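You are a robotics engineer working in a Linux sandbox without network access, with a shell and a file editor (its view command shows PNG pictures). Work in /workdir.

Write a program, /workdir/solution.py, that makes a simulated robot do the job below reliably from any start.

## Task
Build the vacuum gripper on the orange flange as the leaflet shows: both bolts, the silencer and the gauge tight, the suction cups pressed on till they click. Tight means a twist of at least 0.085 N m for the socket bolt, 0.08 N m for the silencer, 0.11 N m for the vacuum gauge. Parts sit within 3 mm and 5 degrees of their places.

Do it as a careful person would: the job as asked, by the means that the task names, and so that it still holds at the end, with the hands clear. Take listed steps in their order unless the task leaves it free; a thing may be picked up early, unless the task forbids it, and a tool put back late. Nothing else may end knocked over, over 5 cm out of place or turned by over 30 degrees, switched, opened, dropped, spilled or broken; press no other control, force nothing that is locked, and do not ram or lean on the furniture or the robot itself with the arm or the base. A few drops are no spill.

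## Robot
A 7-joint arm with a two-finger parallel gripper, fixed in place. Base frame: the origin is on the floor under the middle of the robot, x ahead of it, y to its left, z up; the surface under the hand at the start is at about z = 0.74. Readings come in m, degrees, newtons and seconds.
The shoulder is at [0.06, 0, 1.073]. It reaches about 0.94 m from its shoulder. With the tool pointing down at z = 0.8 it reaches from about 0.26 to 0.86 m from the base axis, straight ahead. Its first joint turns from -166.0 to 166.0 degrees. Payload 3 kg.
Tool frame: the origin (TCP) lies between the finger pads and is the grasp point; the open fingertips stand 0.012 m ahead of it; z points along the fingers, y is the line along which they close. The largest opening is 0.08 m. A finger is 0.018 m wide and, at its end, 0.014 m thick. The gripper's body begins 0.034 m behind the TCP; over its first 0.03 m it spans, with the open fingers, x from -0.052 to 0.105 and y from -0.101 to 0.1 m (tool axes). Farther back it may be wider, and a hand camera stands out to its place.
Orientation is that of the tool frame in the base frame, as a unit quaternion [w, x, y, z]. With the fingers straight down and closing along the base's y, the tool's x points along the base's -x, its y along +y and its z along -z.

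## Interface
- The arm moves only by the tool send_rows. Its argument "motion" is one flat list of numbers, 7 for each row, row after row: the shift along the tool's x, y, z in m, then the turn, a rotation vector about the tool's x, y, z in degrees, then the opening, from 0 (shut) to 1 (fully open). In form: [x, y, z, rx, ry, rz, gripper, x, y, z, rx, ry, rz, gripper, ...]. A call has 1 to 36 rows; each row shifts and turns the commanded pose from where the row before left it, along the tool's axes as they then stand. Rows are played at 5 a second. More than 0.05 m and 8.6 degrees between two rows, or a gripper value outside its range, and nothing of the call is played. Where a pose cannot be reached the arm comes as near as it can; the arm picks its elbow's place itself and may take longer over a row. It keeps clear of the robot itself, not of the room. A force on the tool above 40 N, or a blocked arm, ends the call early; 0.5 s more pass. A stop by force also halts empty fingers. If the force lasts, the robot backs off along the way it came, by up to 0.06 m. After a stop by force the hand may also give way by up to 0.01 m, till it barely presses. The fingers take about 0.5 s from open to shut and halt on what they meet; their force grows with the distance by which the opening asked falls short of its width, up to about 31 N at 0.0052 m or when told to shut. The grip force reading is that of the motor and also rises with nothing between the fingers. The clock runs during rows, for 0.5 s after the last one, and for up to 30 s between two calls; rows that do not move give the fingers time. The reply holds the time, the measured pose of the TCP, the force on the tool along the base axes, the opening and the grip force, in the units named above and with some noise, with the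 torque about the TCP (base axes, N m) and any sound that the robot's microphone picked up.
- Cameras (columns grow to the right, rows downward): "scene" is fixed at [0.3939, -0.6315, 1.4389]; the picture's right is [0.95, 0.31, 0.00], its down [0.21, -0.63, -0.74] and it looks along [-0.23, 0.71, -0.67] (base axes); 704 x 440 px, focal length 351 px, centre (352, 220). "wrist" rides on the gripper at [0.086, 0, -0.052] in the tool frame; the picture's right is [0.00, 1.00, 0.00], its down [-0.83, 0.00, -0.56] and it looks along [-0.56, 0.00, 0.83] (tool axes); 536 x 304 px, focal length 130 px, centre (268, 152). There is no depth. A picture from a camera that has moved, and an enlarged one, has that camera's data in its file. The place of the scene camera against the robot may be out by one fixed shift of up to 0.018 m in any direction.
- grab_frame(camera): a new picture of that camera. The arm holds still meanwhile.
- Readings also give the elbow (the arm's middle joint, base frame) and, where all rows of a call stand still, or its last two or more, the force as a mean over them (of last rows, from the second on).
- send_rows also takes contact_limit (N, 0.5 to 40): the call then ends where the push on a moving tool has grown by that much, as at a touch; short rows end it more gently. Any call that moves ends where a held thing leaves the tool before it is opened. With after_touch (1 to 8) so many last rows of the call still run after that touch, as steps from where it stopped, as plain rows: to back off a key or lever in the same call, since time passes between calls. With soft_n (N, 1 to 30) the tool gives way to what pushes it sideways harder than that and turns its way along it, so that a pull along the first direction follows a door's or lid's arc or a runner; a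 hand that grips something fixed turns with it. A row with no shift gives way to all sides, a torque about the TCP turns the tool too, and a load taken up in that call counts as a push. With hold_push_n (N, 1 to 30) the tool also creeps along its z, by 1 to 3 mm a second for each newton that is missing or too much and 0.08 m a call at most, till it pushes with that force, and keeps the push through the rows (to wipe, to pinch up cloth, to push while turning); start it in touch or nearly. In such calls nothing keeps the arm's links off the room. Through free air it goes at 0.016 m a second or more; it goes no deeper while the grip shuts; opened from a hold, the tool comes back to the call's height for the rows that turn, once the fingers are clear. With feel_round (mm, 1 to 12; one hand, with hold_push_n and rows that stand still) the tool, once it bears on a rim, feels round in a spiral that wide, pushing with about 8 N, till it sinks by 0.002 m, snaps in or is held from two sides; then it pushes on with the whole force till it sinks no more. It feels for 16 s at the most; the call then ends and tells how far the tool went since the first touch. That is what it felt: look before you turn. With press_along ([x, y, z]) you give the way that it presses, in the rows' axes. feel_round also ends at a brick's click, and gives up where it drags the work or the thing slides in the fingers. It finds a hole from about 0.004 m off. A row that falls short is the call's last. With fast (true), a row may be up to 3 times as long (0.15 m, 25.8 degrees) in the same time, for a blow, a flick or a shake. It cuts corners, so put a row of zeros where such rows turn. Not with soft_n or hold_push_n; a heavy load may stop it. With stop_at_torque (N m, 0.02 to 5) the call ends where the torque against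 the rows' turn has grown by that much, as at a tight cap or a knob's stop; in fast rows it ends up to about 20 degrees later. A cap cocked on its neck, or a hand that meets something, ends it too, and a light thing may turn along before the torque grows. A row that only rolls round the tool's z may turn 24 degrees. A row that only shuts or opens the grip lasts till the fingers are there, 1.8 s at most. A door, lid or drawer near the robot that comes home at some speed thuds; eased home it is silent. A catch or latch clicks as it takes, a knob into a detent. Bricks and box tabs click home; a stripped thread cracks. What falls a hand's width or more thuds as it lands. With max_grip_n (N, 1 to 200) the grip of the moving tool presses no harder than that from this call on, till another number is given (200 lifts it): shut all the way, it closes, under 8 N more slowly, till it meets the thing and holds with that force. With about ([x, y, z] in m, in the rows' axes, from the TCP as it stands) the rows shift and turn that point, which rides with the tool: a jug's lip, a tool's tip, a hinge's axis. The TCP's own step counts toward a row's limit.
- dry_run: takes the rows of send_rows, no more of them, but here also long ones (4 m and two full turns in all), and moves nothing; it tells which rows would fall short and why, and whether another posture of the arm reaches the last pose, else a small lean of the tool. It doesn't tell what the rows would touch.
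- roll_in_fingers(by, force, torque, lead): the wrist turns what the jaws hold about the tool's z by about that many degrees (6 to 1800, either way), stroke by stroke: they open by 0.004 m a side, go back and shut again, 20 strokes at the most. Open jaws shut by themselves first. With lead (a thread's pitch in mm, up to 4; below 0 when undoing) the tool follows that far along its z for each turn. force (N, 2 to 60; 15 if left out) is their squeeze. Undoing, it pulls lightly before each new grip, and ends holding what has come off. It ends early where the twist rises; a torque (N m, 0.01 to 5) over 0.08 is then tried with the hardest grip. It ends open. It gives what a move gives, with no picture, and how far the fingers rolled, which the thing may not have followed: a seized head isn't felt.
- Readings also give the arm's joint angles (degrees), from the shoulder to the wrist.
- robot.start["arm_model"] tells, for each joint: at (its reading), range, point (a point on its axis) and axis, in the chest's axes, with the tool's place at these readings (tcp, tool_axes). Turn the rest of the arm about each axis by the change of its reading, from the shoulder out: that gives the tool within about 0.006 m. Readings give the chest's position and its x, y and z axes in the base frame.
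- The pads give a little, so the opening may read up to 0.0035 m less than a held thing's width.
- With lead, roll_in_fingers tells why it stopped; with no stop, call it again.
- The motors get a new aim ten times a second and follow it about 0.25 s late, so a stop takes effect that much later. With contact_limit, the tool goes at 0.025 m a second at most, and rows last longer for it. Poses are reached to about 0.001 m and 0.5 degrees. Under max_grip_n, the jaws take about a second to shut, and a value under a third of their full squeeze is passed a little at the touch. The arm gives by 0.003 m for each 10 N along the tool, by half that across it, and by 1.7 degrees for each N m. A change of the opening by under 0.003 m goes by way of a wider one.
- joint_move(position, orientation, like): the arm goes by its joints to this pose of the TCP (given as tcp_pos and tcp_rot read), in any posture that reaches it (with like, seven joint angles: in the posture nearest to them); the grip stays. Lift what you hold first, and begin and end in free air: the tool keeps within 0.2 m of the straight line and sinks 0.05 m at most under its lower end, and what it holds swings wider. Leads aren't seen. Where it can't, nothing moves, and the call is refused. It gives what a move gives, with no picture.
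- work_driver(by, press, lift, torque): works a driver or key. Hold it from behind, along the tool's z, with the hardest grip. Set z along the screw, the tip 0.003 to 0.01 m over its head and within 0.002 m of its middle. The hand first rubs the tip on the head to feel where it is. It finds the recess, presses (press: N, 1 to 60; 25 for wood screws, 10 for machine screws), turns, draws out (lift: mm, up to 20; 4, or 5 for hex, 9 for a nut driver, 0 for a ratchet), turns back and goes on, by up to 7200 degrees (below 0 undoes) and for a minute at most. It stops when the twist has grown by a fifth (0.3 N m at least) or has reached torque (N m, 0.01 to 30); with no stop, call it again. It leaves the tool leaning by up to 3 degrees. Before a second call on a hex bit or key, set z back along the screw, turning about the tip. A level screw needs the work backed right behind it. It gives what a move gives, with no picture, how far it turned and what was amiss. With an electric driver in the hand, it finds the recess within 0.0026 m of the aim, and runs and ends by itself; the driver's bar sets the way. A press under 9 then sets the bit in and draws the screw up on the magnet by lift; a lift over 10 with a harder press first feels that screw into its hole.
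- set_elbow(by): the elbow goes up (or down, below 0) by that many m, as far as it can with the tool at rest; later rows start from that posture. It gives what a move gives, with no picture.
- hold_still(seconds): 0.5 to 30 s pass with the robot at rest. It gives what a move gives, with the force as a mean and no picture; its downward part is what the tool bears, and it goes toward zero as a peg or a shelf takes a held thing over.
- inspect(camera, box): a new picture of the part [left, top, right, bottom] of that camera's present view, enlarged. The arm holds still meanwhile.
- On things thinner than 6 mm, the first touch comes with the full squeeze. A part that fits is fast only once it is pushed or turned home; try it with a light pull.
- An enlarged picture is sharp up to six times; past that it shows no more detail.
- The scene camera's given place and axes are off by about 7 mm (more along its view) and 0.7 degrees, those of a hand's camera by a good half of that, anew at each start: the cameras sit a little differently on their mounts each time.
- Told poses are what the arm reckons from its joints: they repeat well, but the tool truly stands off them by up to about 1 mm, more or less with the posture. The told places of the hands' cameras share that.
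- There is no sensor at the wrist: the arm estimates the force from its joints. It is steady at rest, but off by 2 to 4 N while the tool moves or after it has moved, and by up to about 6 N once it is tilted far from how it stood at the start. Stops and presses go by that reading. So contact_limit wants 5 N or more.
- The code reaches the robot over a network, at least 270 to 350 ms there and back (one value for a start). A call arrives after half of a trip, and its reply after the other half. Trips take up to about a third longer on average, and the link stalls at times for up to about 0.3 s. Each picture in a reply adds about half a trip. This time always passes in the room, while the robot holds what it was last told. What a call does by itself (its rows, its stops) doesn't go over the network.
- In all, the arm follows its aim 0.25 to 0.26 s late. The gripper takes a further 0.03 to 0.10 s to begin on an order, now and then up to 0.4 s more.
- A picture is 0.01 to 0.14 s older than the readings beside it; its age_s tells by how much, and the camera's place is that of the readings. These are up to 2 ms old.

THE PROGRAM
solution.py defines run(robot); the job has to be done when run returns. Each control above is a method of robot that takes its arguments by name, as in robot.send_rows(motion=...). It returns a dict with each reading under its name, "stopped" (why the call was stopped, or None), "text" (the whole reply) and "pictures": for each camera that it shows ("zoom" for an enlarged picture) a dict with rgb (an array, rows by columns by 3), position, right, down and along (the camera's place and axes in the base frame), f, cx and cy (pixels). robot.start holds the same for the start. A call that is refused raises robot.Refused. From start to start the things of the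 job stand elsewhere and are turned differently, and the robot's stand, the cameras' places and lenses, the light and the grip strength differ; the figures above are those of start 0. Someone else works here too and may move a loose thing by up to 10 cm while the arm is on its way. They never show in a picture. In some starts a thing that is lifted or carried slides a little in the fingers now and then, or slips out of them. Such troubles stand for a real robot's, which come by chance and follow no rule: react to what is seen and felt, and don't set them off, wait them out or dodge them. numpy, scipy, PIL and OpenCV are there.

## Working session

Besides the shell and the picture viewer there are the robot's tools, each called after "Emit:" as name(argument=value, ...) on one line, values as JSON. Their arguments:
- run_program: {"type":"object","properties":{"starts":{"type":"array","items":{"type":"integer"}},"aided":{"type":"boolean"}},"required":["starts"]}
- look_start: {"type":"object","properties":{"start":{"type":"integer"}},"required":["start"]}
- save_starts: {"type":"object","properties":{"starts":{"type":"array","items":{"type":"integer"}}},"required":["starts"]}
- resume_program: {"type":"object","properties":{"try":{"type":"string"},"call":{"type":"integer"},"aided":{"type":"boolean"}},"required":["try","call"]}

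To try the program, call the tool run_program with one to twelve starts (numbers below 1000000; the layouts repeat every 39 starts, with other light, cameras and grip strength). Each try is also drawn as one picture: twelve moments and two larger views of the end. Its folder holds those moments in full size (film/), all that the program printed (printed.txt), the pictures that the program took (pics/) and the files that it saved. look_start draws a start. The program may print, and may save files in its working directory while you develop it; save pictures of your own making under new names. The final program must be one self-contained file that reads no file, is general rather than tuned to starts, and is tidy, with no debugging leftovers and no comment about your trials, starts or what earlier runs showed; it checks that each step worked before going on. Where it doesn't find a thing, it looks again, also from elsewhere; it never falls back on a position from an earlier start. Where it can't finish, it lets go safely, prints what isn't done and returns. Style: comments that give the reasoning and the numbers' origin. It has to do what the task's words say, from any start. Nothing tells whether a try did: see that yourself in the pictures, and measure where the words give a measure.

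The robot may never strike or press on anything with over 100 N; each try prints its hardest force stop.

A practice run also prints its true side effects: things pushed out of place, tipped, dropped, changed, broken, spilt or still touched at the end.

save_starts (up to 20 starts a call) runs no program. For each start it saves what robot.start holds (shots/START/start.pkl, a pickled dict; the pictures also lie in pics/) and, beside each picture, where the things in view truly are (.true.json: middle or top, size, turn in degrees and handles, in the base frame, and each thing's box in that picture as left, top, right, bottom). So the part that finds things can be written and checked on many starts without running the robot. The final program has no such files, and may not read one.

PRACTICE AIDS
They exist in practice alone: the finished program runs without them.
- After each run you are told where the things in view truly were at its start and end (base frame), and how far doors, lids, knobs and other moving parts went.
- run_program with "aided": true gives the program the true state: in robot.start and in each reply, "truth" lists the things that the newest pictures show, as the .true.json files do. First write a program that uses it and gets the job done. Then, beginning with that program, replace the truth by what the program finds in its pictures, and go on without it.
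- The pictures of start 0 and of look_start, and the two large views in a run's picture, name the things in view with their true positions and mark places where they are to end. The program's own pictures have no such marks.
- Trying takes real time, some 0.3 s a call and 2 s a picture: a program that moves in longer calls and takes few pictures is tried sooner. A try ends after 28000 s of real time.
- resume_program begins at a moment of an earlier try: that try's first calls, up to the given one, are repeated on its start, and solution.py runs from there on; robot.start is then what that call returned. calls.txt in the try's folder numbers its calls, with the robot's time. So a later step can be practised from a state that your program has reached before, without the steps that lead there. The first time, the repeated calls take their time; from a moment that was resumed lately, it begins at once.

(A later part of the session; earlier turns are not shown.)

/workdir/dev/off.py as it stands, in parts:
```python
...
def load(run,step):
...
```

View /tmp/a.png

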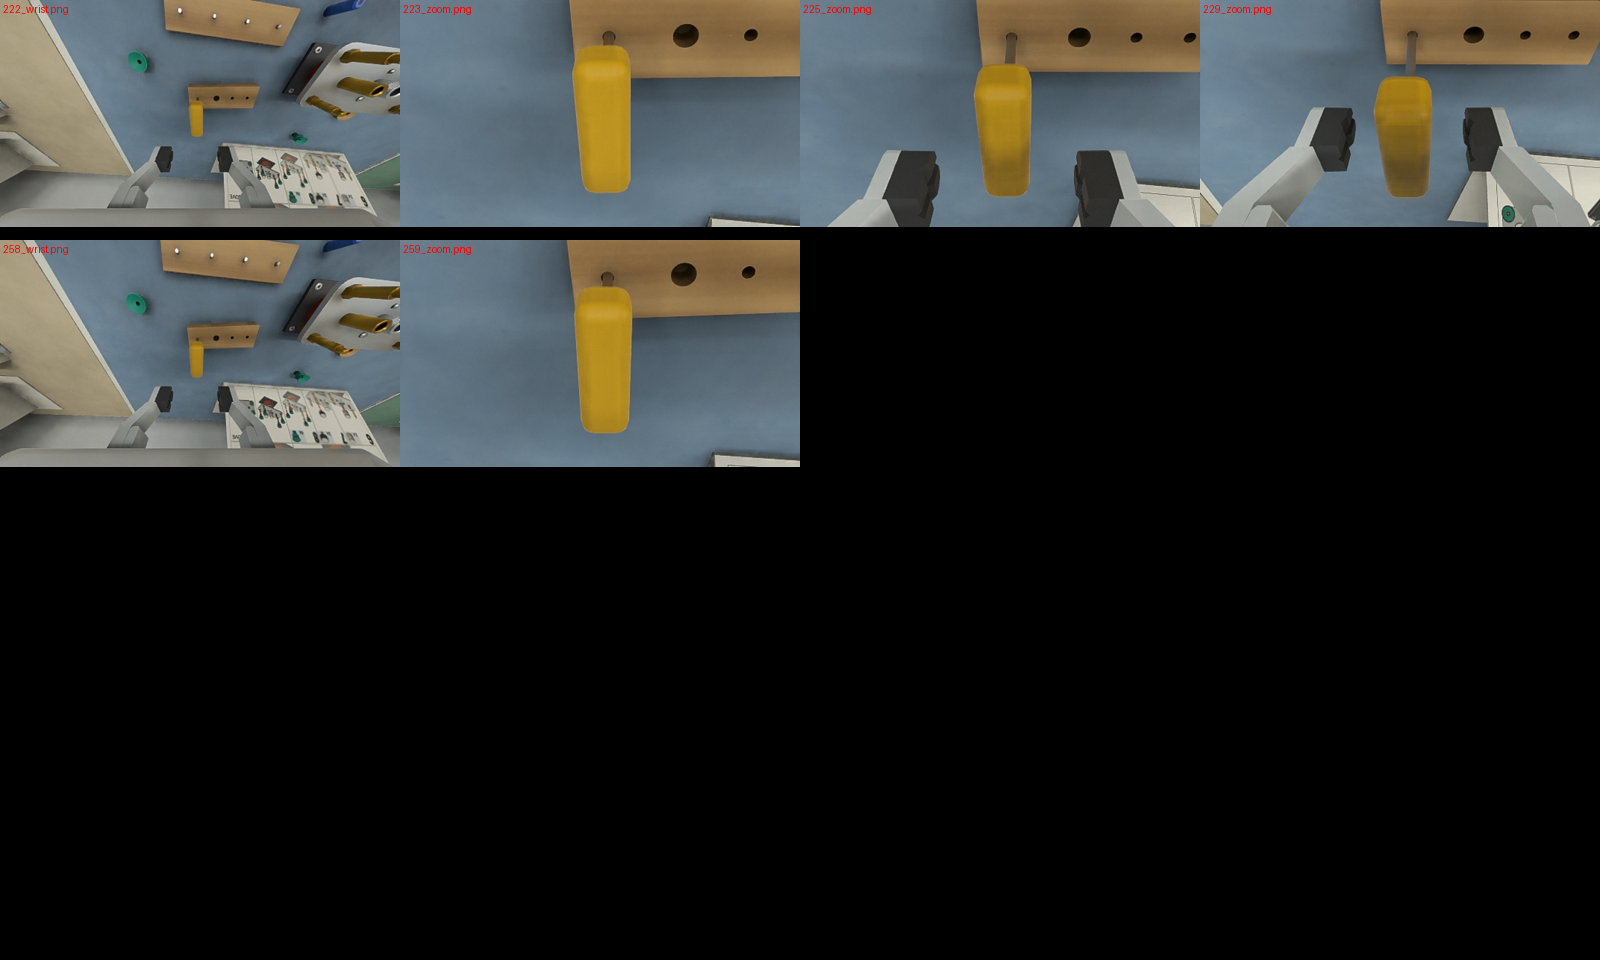

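Emit:
run_program(starts=[202,203,204,205,206,207,208,209,210,211,212,213])

```text
start 202: the program ran to its end; ended at 1191 s after 519 calls; force stops 0; side effects: none; picture: runs/060_start202/film.png
truly, at the start (base frame, m): adapter disc middle [0.289, 0.575, 0.747], turned 92.0 degrees; gripper plate middle [0.249, 0.813, 0.764], turned -145.0 degrees; ejector cartridge middle [0.33, 0.493, 0.758], turned -18.0 degrees; silencer middle [0.71, 0.474, 0.753], turned 74.0 degrees; vacuum gauge middle [0.488, 0.625, 0.753], turned -177.0 degrees; suction cup middle [0.411, 0.501, 0.761], turned 66.0 degrees; suction cup middle [0.611, 0.493, 0.753], turned -147.0 degrees; suction cup middle [0.393, 0.409, 0.753], turned 131.0 degrees; suction cup middle [0.447, 0.327, 0.753], turned 27.0 degrees; hex key middle [0.574, 0.418, 0.793], turned -51.0 degrees; peg board middle [0.506, 0.385, 0.747], turned -45.0 degrees; drilled block middle [0.542, 0.457, 0.751], turned -51.0 degrees; gauge stand middle [0.368, 0.707, 0.745], turned -45.0 degrees
truly, at the end (base frame, m): gripper plate middle [0.403, 0.566, 0.827], turned -45.0 degrees; socket bolt middle [0.39, 0.579, 0.801], turned -178.0 degrees; socket bolt middle [0.416, 0.552, 0.801], turned 41.0 degrees; silencer middle [0.403, 0.566, 0.837], turned -12.0 degrees; vacuum gauge middle [0.435, 0.534, 0.85], turned 97.0 degrees; suction cup middle [0.374, 0.635, 0.857], turned 54.0 degrees; suction cup middle [0.472, 0.536, 0.857], turned -104.0 degrees; suction cup middle [0.433, 0.497, 0.857], turned 139.0 degrees; suction cup middle [0.334, 0.596, 0.857], turned 52.0 degrees; gauge stand middle [0.368, 0.707, 0.745], turned -45.0 degrees; hex key middle [0.574, 0.418, 0.793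], turned -52.0 degrees; drilled block middle [0.542, 0.457, 0.751], turned -51.0 degrees; peg board middle [0.506, 0.385, 0.747], turned -45.0 degrees; leaflet middle [0.583, 0.815, 0.873], turned -39.0 degrees
The gripper is built.

start 203: the program ran to its end; ended at 1060 s after 492 calls; force stops 0; side effects: none; picture: runs/060_start203/film.png
truly, at the start (base frame, m): adapter disc middle [0.156, 0.511, 0.747], turned 53.0 degrees; gripper plate middle [0.083, 0.641, 0.764], turned -101.0 degrees; ejector cartridge middle [0.482, 0.368, 0.758], turned 130.0 degrees; socket bolt middle [0.203, 0.363, 0.756], turned 150.0 degrees; silencer middle [0.244, 0.46, 0.753], turned -73.0 degrees; vacuum gauge middle [0.255, 0.586, 0.753], turned -87.0 degrees; suction cup middle [0.375, 0.237, 0.753], turned -117.0 degrees; suction cup middle [0.421, 0.174, 0.753], turned 116.0 degrees; suction cup middle [0.266, 0.333, 0.753], turned -104.0 degrees; suction cup middle [0.631, 0.316, 0.753], turned 93.0 degrees; hex key middle [0.528, 0.469, 0.793], turned -44.0 degrees; gauge stand middle [0.297, 0.636, 0.745], turned -45.0 degrees; drilled block middle [0.492, 0.504, 0.751], turned -44.0 degrees; peg board middle [0.435, 0.315, 0.747], turned -45.0 degrees; leaflet middle [0.598, 0.634, 0.873], turned -47.0 degrees
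truly, at the end (base frame, m): gripper plate middle [0.332, 0.495, 0.827], turned -45.0 degrees; socket bolt middle [0.346, 0.482, 0.801], turned 122.0 degrees; socket bolt middle [0.319, 0.508, 0.801], turned -96.0 degrees; silencer middle [0.332, 0.495, 0.837], turned -16.0 degrees; vacuum gauge middle [0.364, 0.463, 0.85], turned -113.0 degrees; suction cup middle [0.362, 0.426, 0.857], turned -104.0 degrees; suction cup middle [0.303, 0.565, 0.857], turned 166.0 degrees; suction cup middle [0.402, 0.465, 0.857], turned -58.0 degrees; suction cup middle [0.263, 0.525, 0.857], turned 129.0 degrees; gauge stand middle [0.297, 0.636, 0.745], turned -45.0 degrees; hex key middle [0.529, 0.468, 0.793], turned -43.0 degrees; drilled block middle [0.492, 0.503, 0.751], turned -45.0 degrees; peg board middle [0.435, 0.315, 0.747], turned -45.0 degrees; leaflet middle [0.598, 0.634, 0.873], turned -47.0 degrees
The gripper is built.

start 204: the program ran to its end; ended at 1831 s after 724 calls; force stops 0; side effects: none; picture: runs/060_start204/film.png
truly, at the start (base frame, m): adapter disc middle [0.495, 0.552, 0.747], turned 103.0 degrees; gripper plate middle [0.573, 0.72, 0.764], turned -95.0 degrees; ejector cartridge middle [0.655, 0.473, 0.758], turned -104.0 degrees; socket bolt middle [0.668, 0.528, 0.756], turned 179.0 degrees; socket bolt middle [0.594, 0.18, 0.756], turned 33.0 degrees; silencer middle [0.466, 0.255, 0.753], turned -164.0 degrees; vacuum gauge middle [0.421, 0.528, 0.753], turned 141.0 degrees; suction cup middle [0.472, 0.404, 0.753], turned -88.0 degrees; suction cup middle [0.712, 0.389, 0.753], turned 83.0 degrees; suction cup middle [0.695, 0.466, 0.753], turned -178.0 degrees; suction cup middle [0.756, 0.327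, 0.753], turned 132.0 degrees; hex key middle [0.623, 0.292, 0.793], turned -107.0 degrees; peg board middle [0.53, 0.315, 0.747], turned -90.0 degrees; drilled block middle [0.638, 0.34, 0.751], turned -106.0 degrees
truly, at the end (base frame, m): gripper plate middle [0.585, 0.515, 0.827], turned -90.0 degrees; socket bolt middle [0.585, 0.496, 0.801], turned 49.0 degrees; socket bolt middle [0.585, 0.534, 0.801], turned -136.0 degrees; silencer middle [0.585, 0.515, 0.837], turned -157.0 degrees; vacuum gauge middle [0.585, 0.47, 0.85], turned 131.0 degrees; suction cup middle [0.557, 0.445, 0.857], turned -72.0 degrees; suction cup middle [0.614, 0.585, 0.857], turned -124.0 degrees; suction cup middle [0.613, 0.445, 0.857], turned 145.0 degrees; suction cup middle [0.558, 0.585, 0.857], turned 177.0 degrees; gauge stand middle [0.66, 0.64, 0.745], turned -90.0 degrees; hex key middle [0.623, 0.291, 0.793], turned -107.0 degrees; drilled block middle [0.637, 0.34, 0.751], turned -107.0 degrees; peg board middle [0.53, 0.315, 0.747], turned -90.0 degrees; leaflet middle [0.9, 0.614, 0.873], turned -107.0 degrees
The gripper is built.

start 205: the program ran to its end; ended at 1169 s after 492 calls; force stops 0; side effects: none; picture: runs/060_start205/film.png
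truly, at the start (base frame, m): adapter disc middle [0.379, 0.305, 0.747], turned -81.0 degrees; gripper plate middle [0.26, 0.584, 0.764], turned -59.0 degrees; ejector cartridge middle [0.34, 0.448, 0.758], turned -10.0 degrees; socket bolt middle [0.487, 0.58, 0.756], turned -150.0 degrees; socket bolt middle [0.549, 0.555, 0.756], turned -168.0 degrees; silencer middle [0.629, 0.179, 0.753], turned 38.0 degrees; vacuum gauge middle [0.587, 0.491, 0.753], turned 40.0 degrees; suction cup middle [0.695, 0.343, 0.753], turned -177.0 degrees; suction cup middle [0.396, 0.407, 0.753], turned -35.0 degrees; suction cup middle [0.632, 0.437, 0.753], turned -74.0 degrees; suction cup middle [0.503, 0.194, 0.753], turned -164.0 degrees; peg board middle [0.541, 0.279, 0.747], turned -45.0 degrees; hex key middle [0.621, 0.355, 0.793], turned -45.0 degrees
truly, at the end (base frame, m): gripper plate middle [0.438, 0.46, 0.827], turned -46.0 degrees; socket bolt middle [0.452, 0.446, 0.801], turned -97.0 degrees; socket bolt middle [0.425, 0.473, 0.801], turned 39.0 degrees; silencer middle [0.438, 0.46, 0.837], turned 76.0 degrees; vacuum gauge middle [0.47, 0.427, 0.85], turned 46.0 degrees; suction cup middle [0.41, 0.529, 0.857], turned 86.0 degrees; suction cup middle [0.507, 0.429, 0.857], turned -36.0 degrees; suction cup middle [0.467, 0.39, 0.857], turned -32.0 degrees; suction cup middle [0.37, 0.491, 0.857], turned -128.0 degrees; gauge stand middle [0.403, 0.601, 0.745], turned -45.0 degrees; drilled block middle [0.585, 0.389, 0.751], turned -45.0 degrees; peg board middle [0.541, 0.279, 0.747], turned -45.0 degrees; leaflet middle [0.674, 0.674, 0.873], turned -58.0 degrees
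The gripper is built.

start 206: the program ran to its end; ended at 1207 s after 558 calls; force stops 0; side effects: none; picture: runs/060_start206/film.png
truly, at the start (base frame, m): adapter disc middle [0.504, 0.359, 0.747], turned -52.0 degrees; gripper plate middle [0.354, 0.525, 0.764], turned -41.0 degrees; ejector cartridge middle [0.605, 0.363, 0.758], turned 53.0 degrees; socket bolt middle [0.865, 0.328, 0.756], turned -99.0 degrees; socket bolt middle [0.604, 0.163, 0.756], turned 26.0 degrees; silencer middle [0.566, 0.488, 0.753], turned -16.0 degrees; vacuum gauge middle [0.415, 0.407, 0.753], turned -51.0 degrees; suction cup middle [0.479, 0.28, 0.753], turned -22.0 degrees; suction cup middle [0.515, 0.242, 0.753], turned -145.0 degrees; suction cup middle [0.83, 0.177, 0.753], turned -79.0 degrees; suction cup middle [0.724, 0.445, 0.753], turned 38.0 degrees; gauge stand middle [0.509, 0.566, 0.745], turned -45.0 degrees
truly, at the end (base frame, m): gripper plate middle [0.545, 0.424, 0.827], turned -45.0 degrees; socket bolt middle [0.531, 0.438, 0.801], turned -21.0 degrees; socket bolt middle [0.558, 0.411, 0.801], turned 54.0 degrees; silencer middle [0.545, 0.424, 0.837], turned 165.0 degrees; vacuum gauge middle [0.576, 0.392, 0.85], turned 10.0 degrees; suction cup middle [0.614, 0.394, 0.857], turned -62.0 degrees; suction cup middle [0.574, 0.355, 0.857], turned -133.0 degrees; suction cup middle [0.475, 0.454, 0.857], turned -57.0 degrees; suction cup middle [0.515, 0.494, 0.857], turned -122.0 degrees; gauge stand middle [0.509, 0.566, 0.745], turned -45.0 degrees; peg board middle [0.647, 0.244, 0.747], turned -45.0 degrees; drilled block middle [0.73, 0.305, 0.751], turned -48.0 degrees; hex key middle [0.764, 0.268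, 0.793], turned -46.0 degrees; leaflet middle [0.805, 0.626, 0.873], turned -47.0 degrees
suction cup 1: the suction cup has been moved
The gripper is built.

start 207: the program ran to its end; ended at 1200 s after 482 calls; force stops 0; side effects: none; picture: runs/060_start207/film.png
truly, at the start (base frame, m): adapter disc middle [0.243, 0.427, 0.747], turned -65.0 degrees; gripper plate middle [0.213, 0.58, 0.764], turned 43.0 degrees; ejector cartridge middle [0.476, 0.208, 0.758], turned 119.0 degrees; silencer middle [0.414, 0.385, 0.753], turned -121.0 degrees; vacuum gauge middle [0.345, 0.559, 0.753], turned -127.0 degrees; suction cup middle [0.583, 0.519, 0.753], turned 109.0 degrees; suction cup middle [0.487, 0.603, 0.753], turned -80.0 degrees; suction cup middle [0.432, 0.291, 0.753], turned 57.0 degrees; suction cup middle [0.666, 0.194, 0.753], turned -147.0 degrees
truly, at the end (base frame, m): gripper plate middle [0.438, 0.46, 0.827], turned -45.0 degrees; socket bolt middle [0.425, 0.473, 0.801], turned -82.0 degrees; socket bolt middle [0.452, 0.446, 0.801], turned 27.0 degrees; silencer middle [0.438, 0.46, 0.837], turned -74.0 degrees; vacuum gauge middle [0.47, 0.428, 0.85], turned 10.0 degrees; suction cup middle [0.508, 0.43, 0.857], turned 65.0 degrees; suction cup middle [0.409, 0.529, 0.857], turned -74.0 degrees; suction cup middle [0.468, 0.39, 0.857], turned 69.0 degrees; suction cup middle [0.369, 0.49, 0.857], turned -100.0 degrees; gauge stand middle [0.403, 0.601, 0.745], turned -45.0 degrees; drilled block middle [0.627, 0.4, 0.751], turned -25.0 degrees; peg board middle [0.541, 0.279, 0.747], turned -45.0 degrees; leaflet middle [0.606, 0.731, 0.873], turned -38.0 degrees
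The gripper is built.

start 208: the program ran to its end; ended at 1107 s after 676 calls; force stops 0; side effects: none; picture: runs/060_start208/film.png
truly, at the start (base frame, m): adapter disc middle [0.274, 0.527, 0.747], turned 150.0 degrees; gripper plate middle [0.291, 0.705, 0.764], turned 36.0 degrees; ejector cartridge middle [0.479, 0.314, 0.758], turned -56.0 degrees; socket bolt middle [0.343, 0.446, 0.756], turned -28.0 degrees; socket bolt middle [0.388, 0.459, 0.756], turned -111.0 degrees; silencer middle [0.632, 0.511, 0.753], turned 37.0 degrees; vacuum gauge middle [0.561, 0.621, 0.753], turned 134.0 degrees; suction cup middle [0.49, 0.612, 0.753], turned 154.0 degrees; suction cup middle [0.389, 0.558, 0.753], turned 79.0 degrees; suction cup middle [0.569, 0.52, 0.753], turned -6.0 degrees; suction cup middle [0.783, 0.367, 0.753], turned 161.0 degrees
truly, at the end (base frame, m): gripper plate middle [0.474, 0.495, 0.828], turned -45.0 degrees; ejector cartridge middle [0.668, 0.115, 0.758], turned -122.0 degrees; socket bolt middle [0.466, 0.468, 0.815], turned -43.0 degrees; silencer middle [0.632, 0.511, 0.753], turned 37.0 degrees; vacuum gauge middle [0.561, 0.621, 0.753], turned 134.0 degrees; suction cup middle [0.49, 0.612, 0.753], turned 154.0 degrees; suction cup middle [0.262, 0.522, 0.753], turned 49.0 degrees; suction cup middle [0.569, 0.52, 0.753], turned -6.0 degrees; suction cup middle [0.783, 0.367, 0.753], turned 161.0 degrees; hex key middle [0.664, 0.378, 0.793], turned -38.0 degrees; drilled block middle [0.624, 0.408, 0.751], turned -38.0 degrees; peg board middle [0.576, 0.314, 0.747], turned -45.0 degrees; leaflet middle [0.76, 0.655, 0.873], turned -53.0 degrees
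putting in bolt 1: the socket bolt is not at its seat
putting in bolt 2: the socket bolt is not where it was seen
putting in bolt 2: the hand cannot get at the socket bolt
putting in bolt 2: no loose socket bolt is to be seen
putting in bolt 2: the hand cannot get at the socket bolt
putting in bolt 2: the hand cannot get at the socket bolt
putting in bolt 2: no loose socket bolt is to be seen
Not done: putting in bolt 2, tightening bolt 1, tightening bolt 2, putting the key back, the ejector cartridge, the silencer, the vacuum gauge, suction cup 1, suction cup 2, suction cup 3, suction cup 4

start 209: the program ran to its end; ended at 1325 s after 574 calls; force stops 0; side effects: none; picture: runs/060_start209/film.png
truly, at the start (base frame, m): adapter disc middle [0.446, 0.421, 0.747], turned -98.0 degrees; gripper plate middle [0.302, 0.574, 0.764], turned -10.0 degrees; ejector cartridge middle [0.665, 0.162, 0.758], turned 46.0 degrees; silencer middle [0.52, 0.346, 0.753], turned -76.0 degrees; vacuum gauge middle [0.721, 0.429, 0.753], turned -82.0 degrees; suction cup middle [0.5, 0.477, 0.753], turned 116.0 degrees; suction cup middle [0.661, 0.469, 0.753], turned -135.0 degrees; suction cup middle [0.821, 0.342, 0.753], turned -87.0 degrees; suction cup middle [0.682, 0.423, 0.753], turned -33.0 degrees; gauge stand middle [0.544, 0.53, 0.745], turned -45.0 degrees
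truly, at the end (base frame, m): gripper plate middle [0.58, 0.389, 0.827], turned -46.0 degrees; socket bolt middle [0.566, 0.402, 0.801], turned 149.0 degrees; socket bolt middle [0.593, 0.376, 0.801], turned 108.0 degrees; silencer middle [0.58, 0.389, 0.837], turned -73.0 degrees; vacuum gauge middle [0.611, 0.357, 0.85], turned -25.0 degrees; suction cup middle [0.608, 0.319, 0.857], turned 28.0 degrees; suction cup middle [0.649, 0.358, 0.857], turned 24.0 degrees; suction cup middle [0.551, 0.459, 0.857], turned -85.0 degrees; suction cup middle [0.511, 0.42, 0.857], turned 103.0 degrees; gauge stand middle [0.544, 0.53, 0.745], turned -45.0 degrees; peg board middle [0.682, 0.209, 0.747], turned -45.0 degrees; drilled block middle [0.752, 0.263, 0.751], turned -33.0 degrees; hex key middle [0.795, 0.236, 0.793], turned -33.0 degrees; leaflet middle [0.784, 0.624, 0.873], turned -53.0 degrees
The gripper is built.

start 210: the program ran to its end; ended at 1153 s after 518 calls; force stops 0; side effects: none; picture: runs/060_start210/film.png
truly, at the start (base frame, m): adapter disc middle [0.118, 0.689, 0.747], turned -69.0 degrees; gripper plate middle [0.207, 0.847, 0.764], turned -139.0 degrees; ejector cartridge middle [0.447, 0.499, 0.758], turned -1.0 degrees; socket bolt middle [0.247, 0.647, 0.756], turned 114.0 degrees; silencer middle [0.439, 0.246, 0.753], turned 70.0 degrees; vacuum gauge middle [0.533, 0.555, 0.753], turned -32.0 degrees; suction cup middle [0.284, 0.483, 0.753], turned 164.0 degrees; suction cup middle [0.577, 0.507, 0.753], turned -46.0 degrees; suction cup middle [0.523, 0.212, 0.753], turned 68.0 degrees; suction cup middle [0.37, 0.44, 0.761], turned 123.0 degrees; hex key middle [0.544, 0.392, 0.793], turned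 -64.0 degrees; peg board middle [0.439, 0.395, 0.747], turned -46.0 degrees; drilled block middle [0.523, 0.437, 0.751], turned -64.0 degrees
truly, at the end (base frame, m): gripper plate middle [0.332, 0.566, 0.827], turned -45.0 degrees; socket bolt middle [0.346, 0.552, 0.801], turned 84.0 degrees; socket bolt middle [0.319, 0.579, 0.801], turned -8.0 degrees; silencer middle [0.332, 0.566, 0.837], turned 106.0 degrees; vacuum gauge middle [0.364, 0.534, 0.85], turned -1.0 degrees; suction cup middle [0.362, 0.496, 0.857], turned 159.0 degrees; suction cup middle [0.302, 0.635, 0.857], turned -35.0 degrees; suction cup middle [0.263, 0.595, 0.857], turned 109.0 degrees; suction cup middle [0.401, 0.536, 0.857], turned -153.0 degrees; gauge stand middle [0.297, 0.707, 0.745], turned -45.0 degrees; peg board middle [0.441, 0.394, 0.747], turned -46.0 degrees; hex key middle [0.543, 0.391, 0.793], turned -65.0 degrees; drilled block middle [0.522, 0.437, 0.751], turned -65.0 degrees; leaflet middle [0.606, 0.755, 0.873], turned -49.0 degrees
The gripper is built.

start 211: the program ran to its end; ended at 1123 s after 501 calls; force stops 0; side effects: none; picture: runs/060_start211/film.png
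truly, at the start (base frame, m): adapter disc middle [0.384, 0.406, 0.747], turned 174.0 degrees; gripper plate middle [0.226, 0.697, 0.764], turned 130.0 degrees; ejector cartridge middle [0.46, 0.257, 0.758], turned -36.0 degrees; socket bolt middle [0.53, 0.573, 0.756], turned 37.0 degrees; socket bolt middle [0.592, 0.299, 0.756], turned -133.0 degrees; silencer middle [0.666, 0.39, 0.753], turned 6.0 degrees; vacuum gauge middle [0.47, 0.561, 0.753], turned -116.0 degrees; suction cup middle [0.541, 0.525, 0.753], turned 149.0 degrees; suction cup middle [0.723, 0.341, 0.753], turned -87.0 degrees; suction cup middle [0.443, 0.611, 0.753], turned 41.0 degrees; suction cup middle [0.297, 0.45, 0.753], turned 84.0 degrees; hex key middle [0.575, 0.349, 0.793], turned -49.0 degrees; peg board middle [0.506, 0.315, 0.747], turned -45.0 degrees; drilled block middle [0.542, 0.387, 0.751], turned -49.0 degrees; gauge stand middle [0.368, 0.636, 0.745], turned -45.0 degrees
truly, at the end (base frame, m): gripper plate middle [0.403, 0.495, 0.827], turned -45.0 degrees; socket bolt middle [0.416, 0.482, 0.801], turned 18.0 degrees; socket bolt middle [0.39, 0.508, 0.801], turned 150.0 degrees; silencer middle [0.403, 0.495, 0.837], turned 32.0 degrees; vacuum gauge middle [0.435, 0.463, 0.85], turned 151.0 degrees; suction cup middle [0.472, 0.465, 0.857], turned -144.0 degrees; suction cup middle [0.334, 0.525, 0.857], turned -49.0 degrees; suction cup middle [0.374, 0.565, 0.857], turned -51.0 degrees; suction cup middle [0.433, 0.426, 0.857], turned 117.0 degrees; gauge stand middle [0.368, 0.636, 0.745], turned -45.0 degrees; drilled block middle [0.542, 0.387, 0.751], turned -49.0 degrees; peg board middle [0.506, 0.315, 0.747], turned -45.0 degrees; leaflet middle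 [0.632, 0.691, 0.873], turned -50.0 degrees
The gripper is built.

start 212: the program ran to its end; ended at 1323 s after 609 calls; force stops 0; side effects: none; picture: runs/060_start212/film.png
truly, at the start (base frame, m): adapter disc middle [0.285, 0.632, 0.747], turned 131.0 degrees; gripper plate middle [0.241, 0.477, 0.764], turned 98.0 degrees; ejector cartridge middle [0.426, 0.633, 0.758], turned -145.0 degrees; socket bolt middle [0.493, 0.524, 0.756], turned -43.0 degrees; socket bolt middle [0.321, 0.369, 0.756], turned -85.0 degrees; silencer middle [0.511, 0.487, 0.753], turned -75.0 degrees; vacuum gauge middle [0.38, 0.648, 0.753], turned 116.0 degrees; suction cup middle [0.338, 0.332, 0.753], turned 44.0 degrees; suction cup middle [0.409, 0.194, 0.753], turned 179.0 degrees; suction cup middle [0.471, 0.484, 0.753], turned 135.0 degrees; suction cup middle [0.598, 0.435, 0.753], turned 5.0 degrees; gauge stand middle [0.368, 0.566, 0.745], turned -45.0 degrees; hex key middle [0.604, 0.278, 0.793], turned -45.0 degrees; leaflet middle [0.619, 0.66, 0.873], turned -48.0 degrees; drilled block middle [0.569, 0.313, 0.751], turned -45.0 degrees; peg board middle [0.506, 0.244, 0.747], turned -45.0 degrees
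truly, at the end (base frame, m): gripper plate middle [0.403, 0.424, 0.827], turned -45.0 degrees; socket bolt middle [0.39, 0.438, 0.801], turned 176.0 degrees; socket bolt middle [0.416, 0.411, 0.801], turned 127.0 degrees; silencer middle [0.403, 0.424, 0.837], turned 13.0 degrees; vacuum gauge middle [0.434, 0.392, 0.85], turned 132.0 degrees; suction cup middle [0.432, 0.355, 0.857], turned 60.0 degrees; suction cup middle [0.374, 0.494, 0.857], turned -150.0 degrees; suction cup middle [0.334, 0.454, 0.857], turned 4.0 degrees; suction cup middle [0.472, 0.394, 0.857], turned -34.0 degrees; gauge stand middle [0.368, 0.566, 0.745], turned -45.0 degrees; hex key middle [0.601, 0.277, 0.793], turned -45.0 degrees; peg board middle [0.506, 0.244, 0.747], turned -45.0 degrees; drilled block middle [0.568, 0.312, 0.751], turned -45.0 degrees; leaflet middle [0.619, 0.66, 0.873], turned -48.0 degrees
finding the flange: the flange does not show well enough to calibrate the hand camera
the adapter disc: the arm did not get where it was sent (stopped in row 8: the held thing left the tool; the commanded pose is now the measured one)
suction cup 4: the arm did not get where it was sent (stopped in row 1: the held thing left the tool; the commanded pose is now the measured one)
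The gripper is built.

start 213: the program ran to its end; ended at 1426 s after 633 calls; force stops 0; side effects: none; picture: runs/060_start213/film.png
truly, at the start (base frame, m): adapter disc middle [0.425, 0.477, 0.747], turned 81.0 degrees; gripper plate middle [0.403, 0.73, 0.764], turned 142.0 degrees; ejector cartridge middle [0.82, 0.245, 0.758], turned -146.0 degrees; silencer middle [0.8, 0.454, 0.753], turned 84.0 degrees; vacuum gauge middle [0.468, 0.353, 0.753], turned 143.0 degrees; suction cup middle [0.769, 0.151, 0.753], turned -15.0 degrees; suction cup middle [0.522, 0.324, 0.753], turned -99.0 degrees; suction cup middle [0.655, 0.513, 0.753], turned 50.0 degrees; suction cup middle [0.604, 0.239, 0.753], turned 102.0 degrees
truly, at the end (base frame, m): gripper plate middle [0.58, 0.46, 0.827], turned -45.0 degrees; silencer middle [0.58, 0.46, 0.837], turned -73.0 degrees; vacuum gauge middle [0.611, 0.427, 0.85], turned 167.0 degrees; suction cup middle [0.511, 0.49, 0.857], turned 23.0 degrees; suction cup middle [0.649, 0.429, 0.857], turned -133.0 degrees; suction cup middle [0.55, 0.529, 0.857], turned 18.0 degrees; suction cup middle [0.609, 0.39, 0.857], turned 118.0 degrees; hex key middle [0.768, 0.325, 0.793], turned -54.0 degrees; gauge stand middle [0.544, 0.601, 0.745], turned -45.0 degrees; leaflet middle [0.765, 0.724, 0.873], turned -51.0 degrees; drilled block middle [0.739, 0.366, 0.751], turned -54.0 degrees; peg board middle [0.682, 0.279, 0.747], turned -45.0 degrees
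The gripper is built.
```

View /workdir/runs/060_start208/film.png

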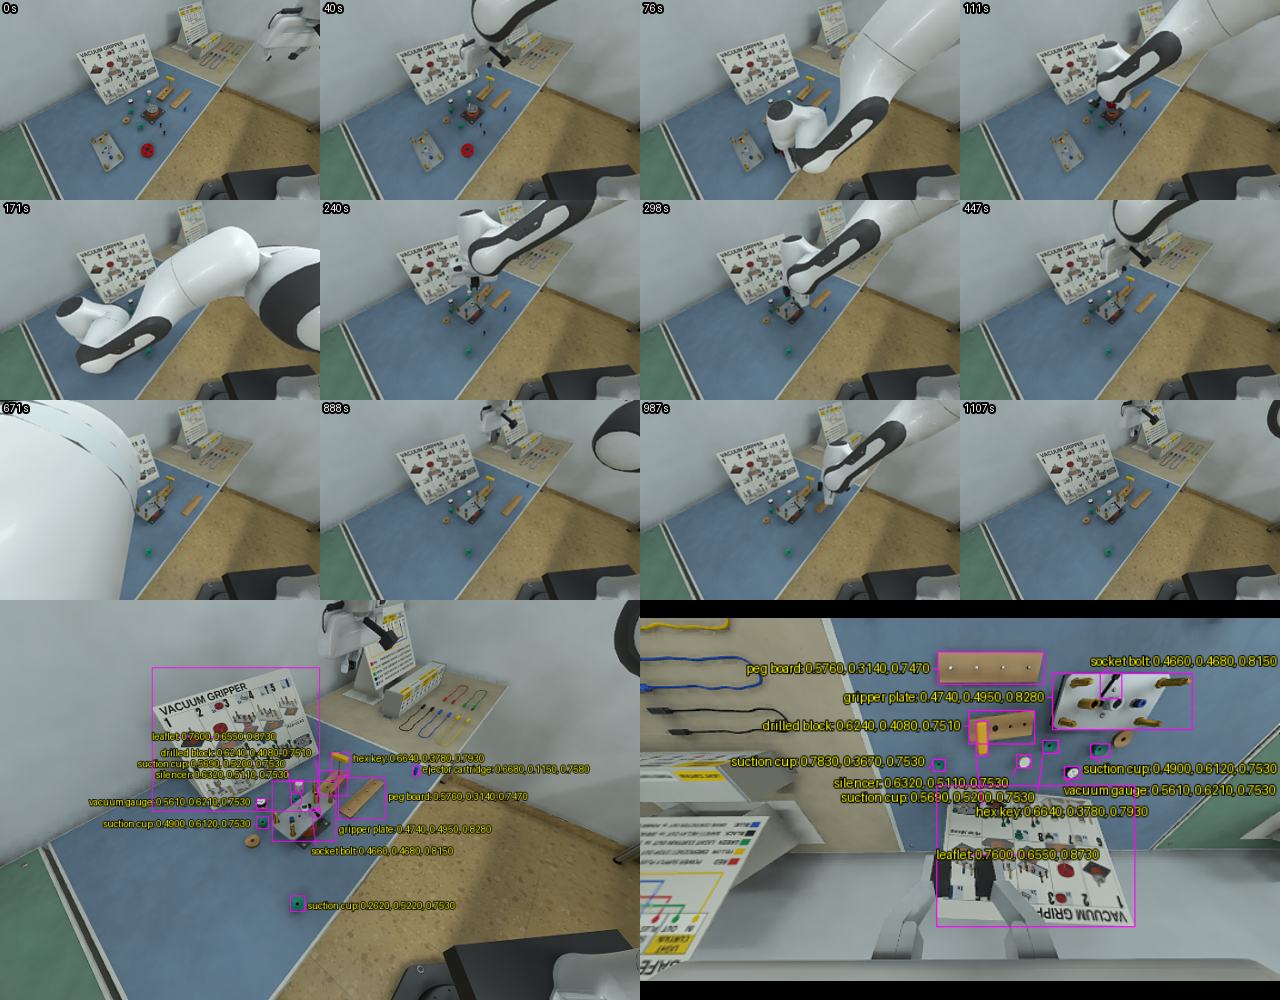

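```bash
cd /workdir; cat > dev/sheet.py <<'E'
import sys,glob,json,numpy as np
from PIL import Image, ImageDraw
run,lo,hi=sys.argv[1],int(sys.argv[2]),int(sys.argv[3]); zmax=float(sys.argv[4]) if len(sys.argv)>4 else 1.03
d=f'/workdir/runs/{run}/pics'; num=lambda f:int(f.split('/')[-1].split('_')[0])
sel=[(f,json.load(open(f[:-4]+'.json'))) for f in sorted(glob.glob(d+'/*.png'),key=num) if lo<=num(f)<=hi]
sel=[(f,j) for f,j in sel if j['position'][2]<zmax]
W,H,C=320,182,5
o=Image.new('RGB',(W*C,H*((len(sel)+C-1)//C))); D=ImageDraw.Draw(o)
for k,(f,j) in enumerate(sel):
    im=Image.open(f); im.thumbnail((W,H)); o.paste(im,((k%C)*W,(k//C)*H)); D.text(((k%C)*W+3,(k//C)*H+3),f.split('/')[-1][:-4]+' '+str(np.round(np.array(j['position'])*1000).astype(int)),fill='red')
o.save('/tmp/a.png'); print(len(sel))
E
grep -v -E "send_rows|inspect" runs/060_start208/calls.txt | tr '\n' ';'; python3 dev/sheet.py 060_start208 150 260
```

```text
1 0.2 s grab_frame;4 6.4 s joint_move;40 64.3 s grab_frame;54 80.6 s grab_frame;60 90.6 s grab_frame;87 136.2 s grab_frame;99 149.9 s grab_frame;105 163.1 s grab_frame;147 217.4 s grab_frame;169 248.2 s hold_still;193 281.0 s grab_frame;232 368.8 s grab_frame;244 383.4 s grab_frame;250 423.9 s grab_frame;283 490.3 s grab_frame;314 543.7 s grab_frame;316 546.2 s hold_still;369 635.4 s hold_still;422 711.9 s hold_still;475 800.0 s hold_still;528 884.8 s hold_still;572 934.2 s joint_move;584 973.7 s grab_frame;615 1020.3 s grab_frame;651 1066.6 s hold_still;30
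```

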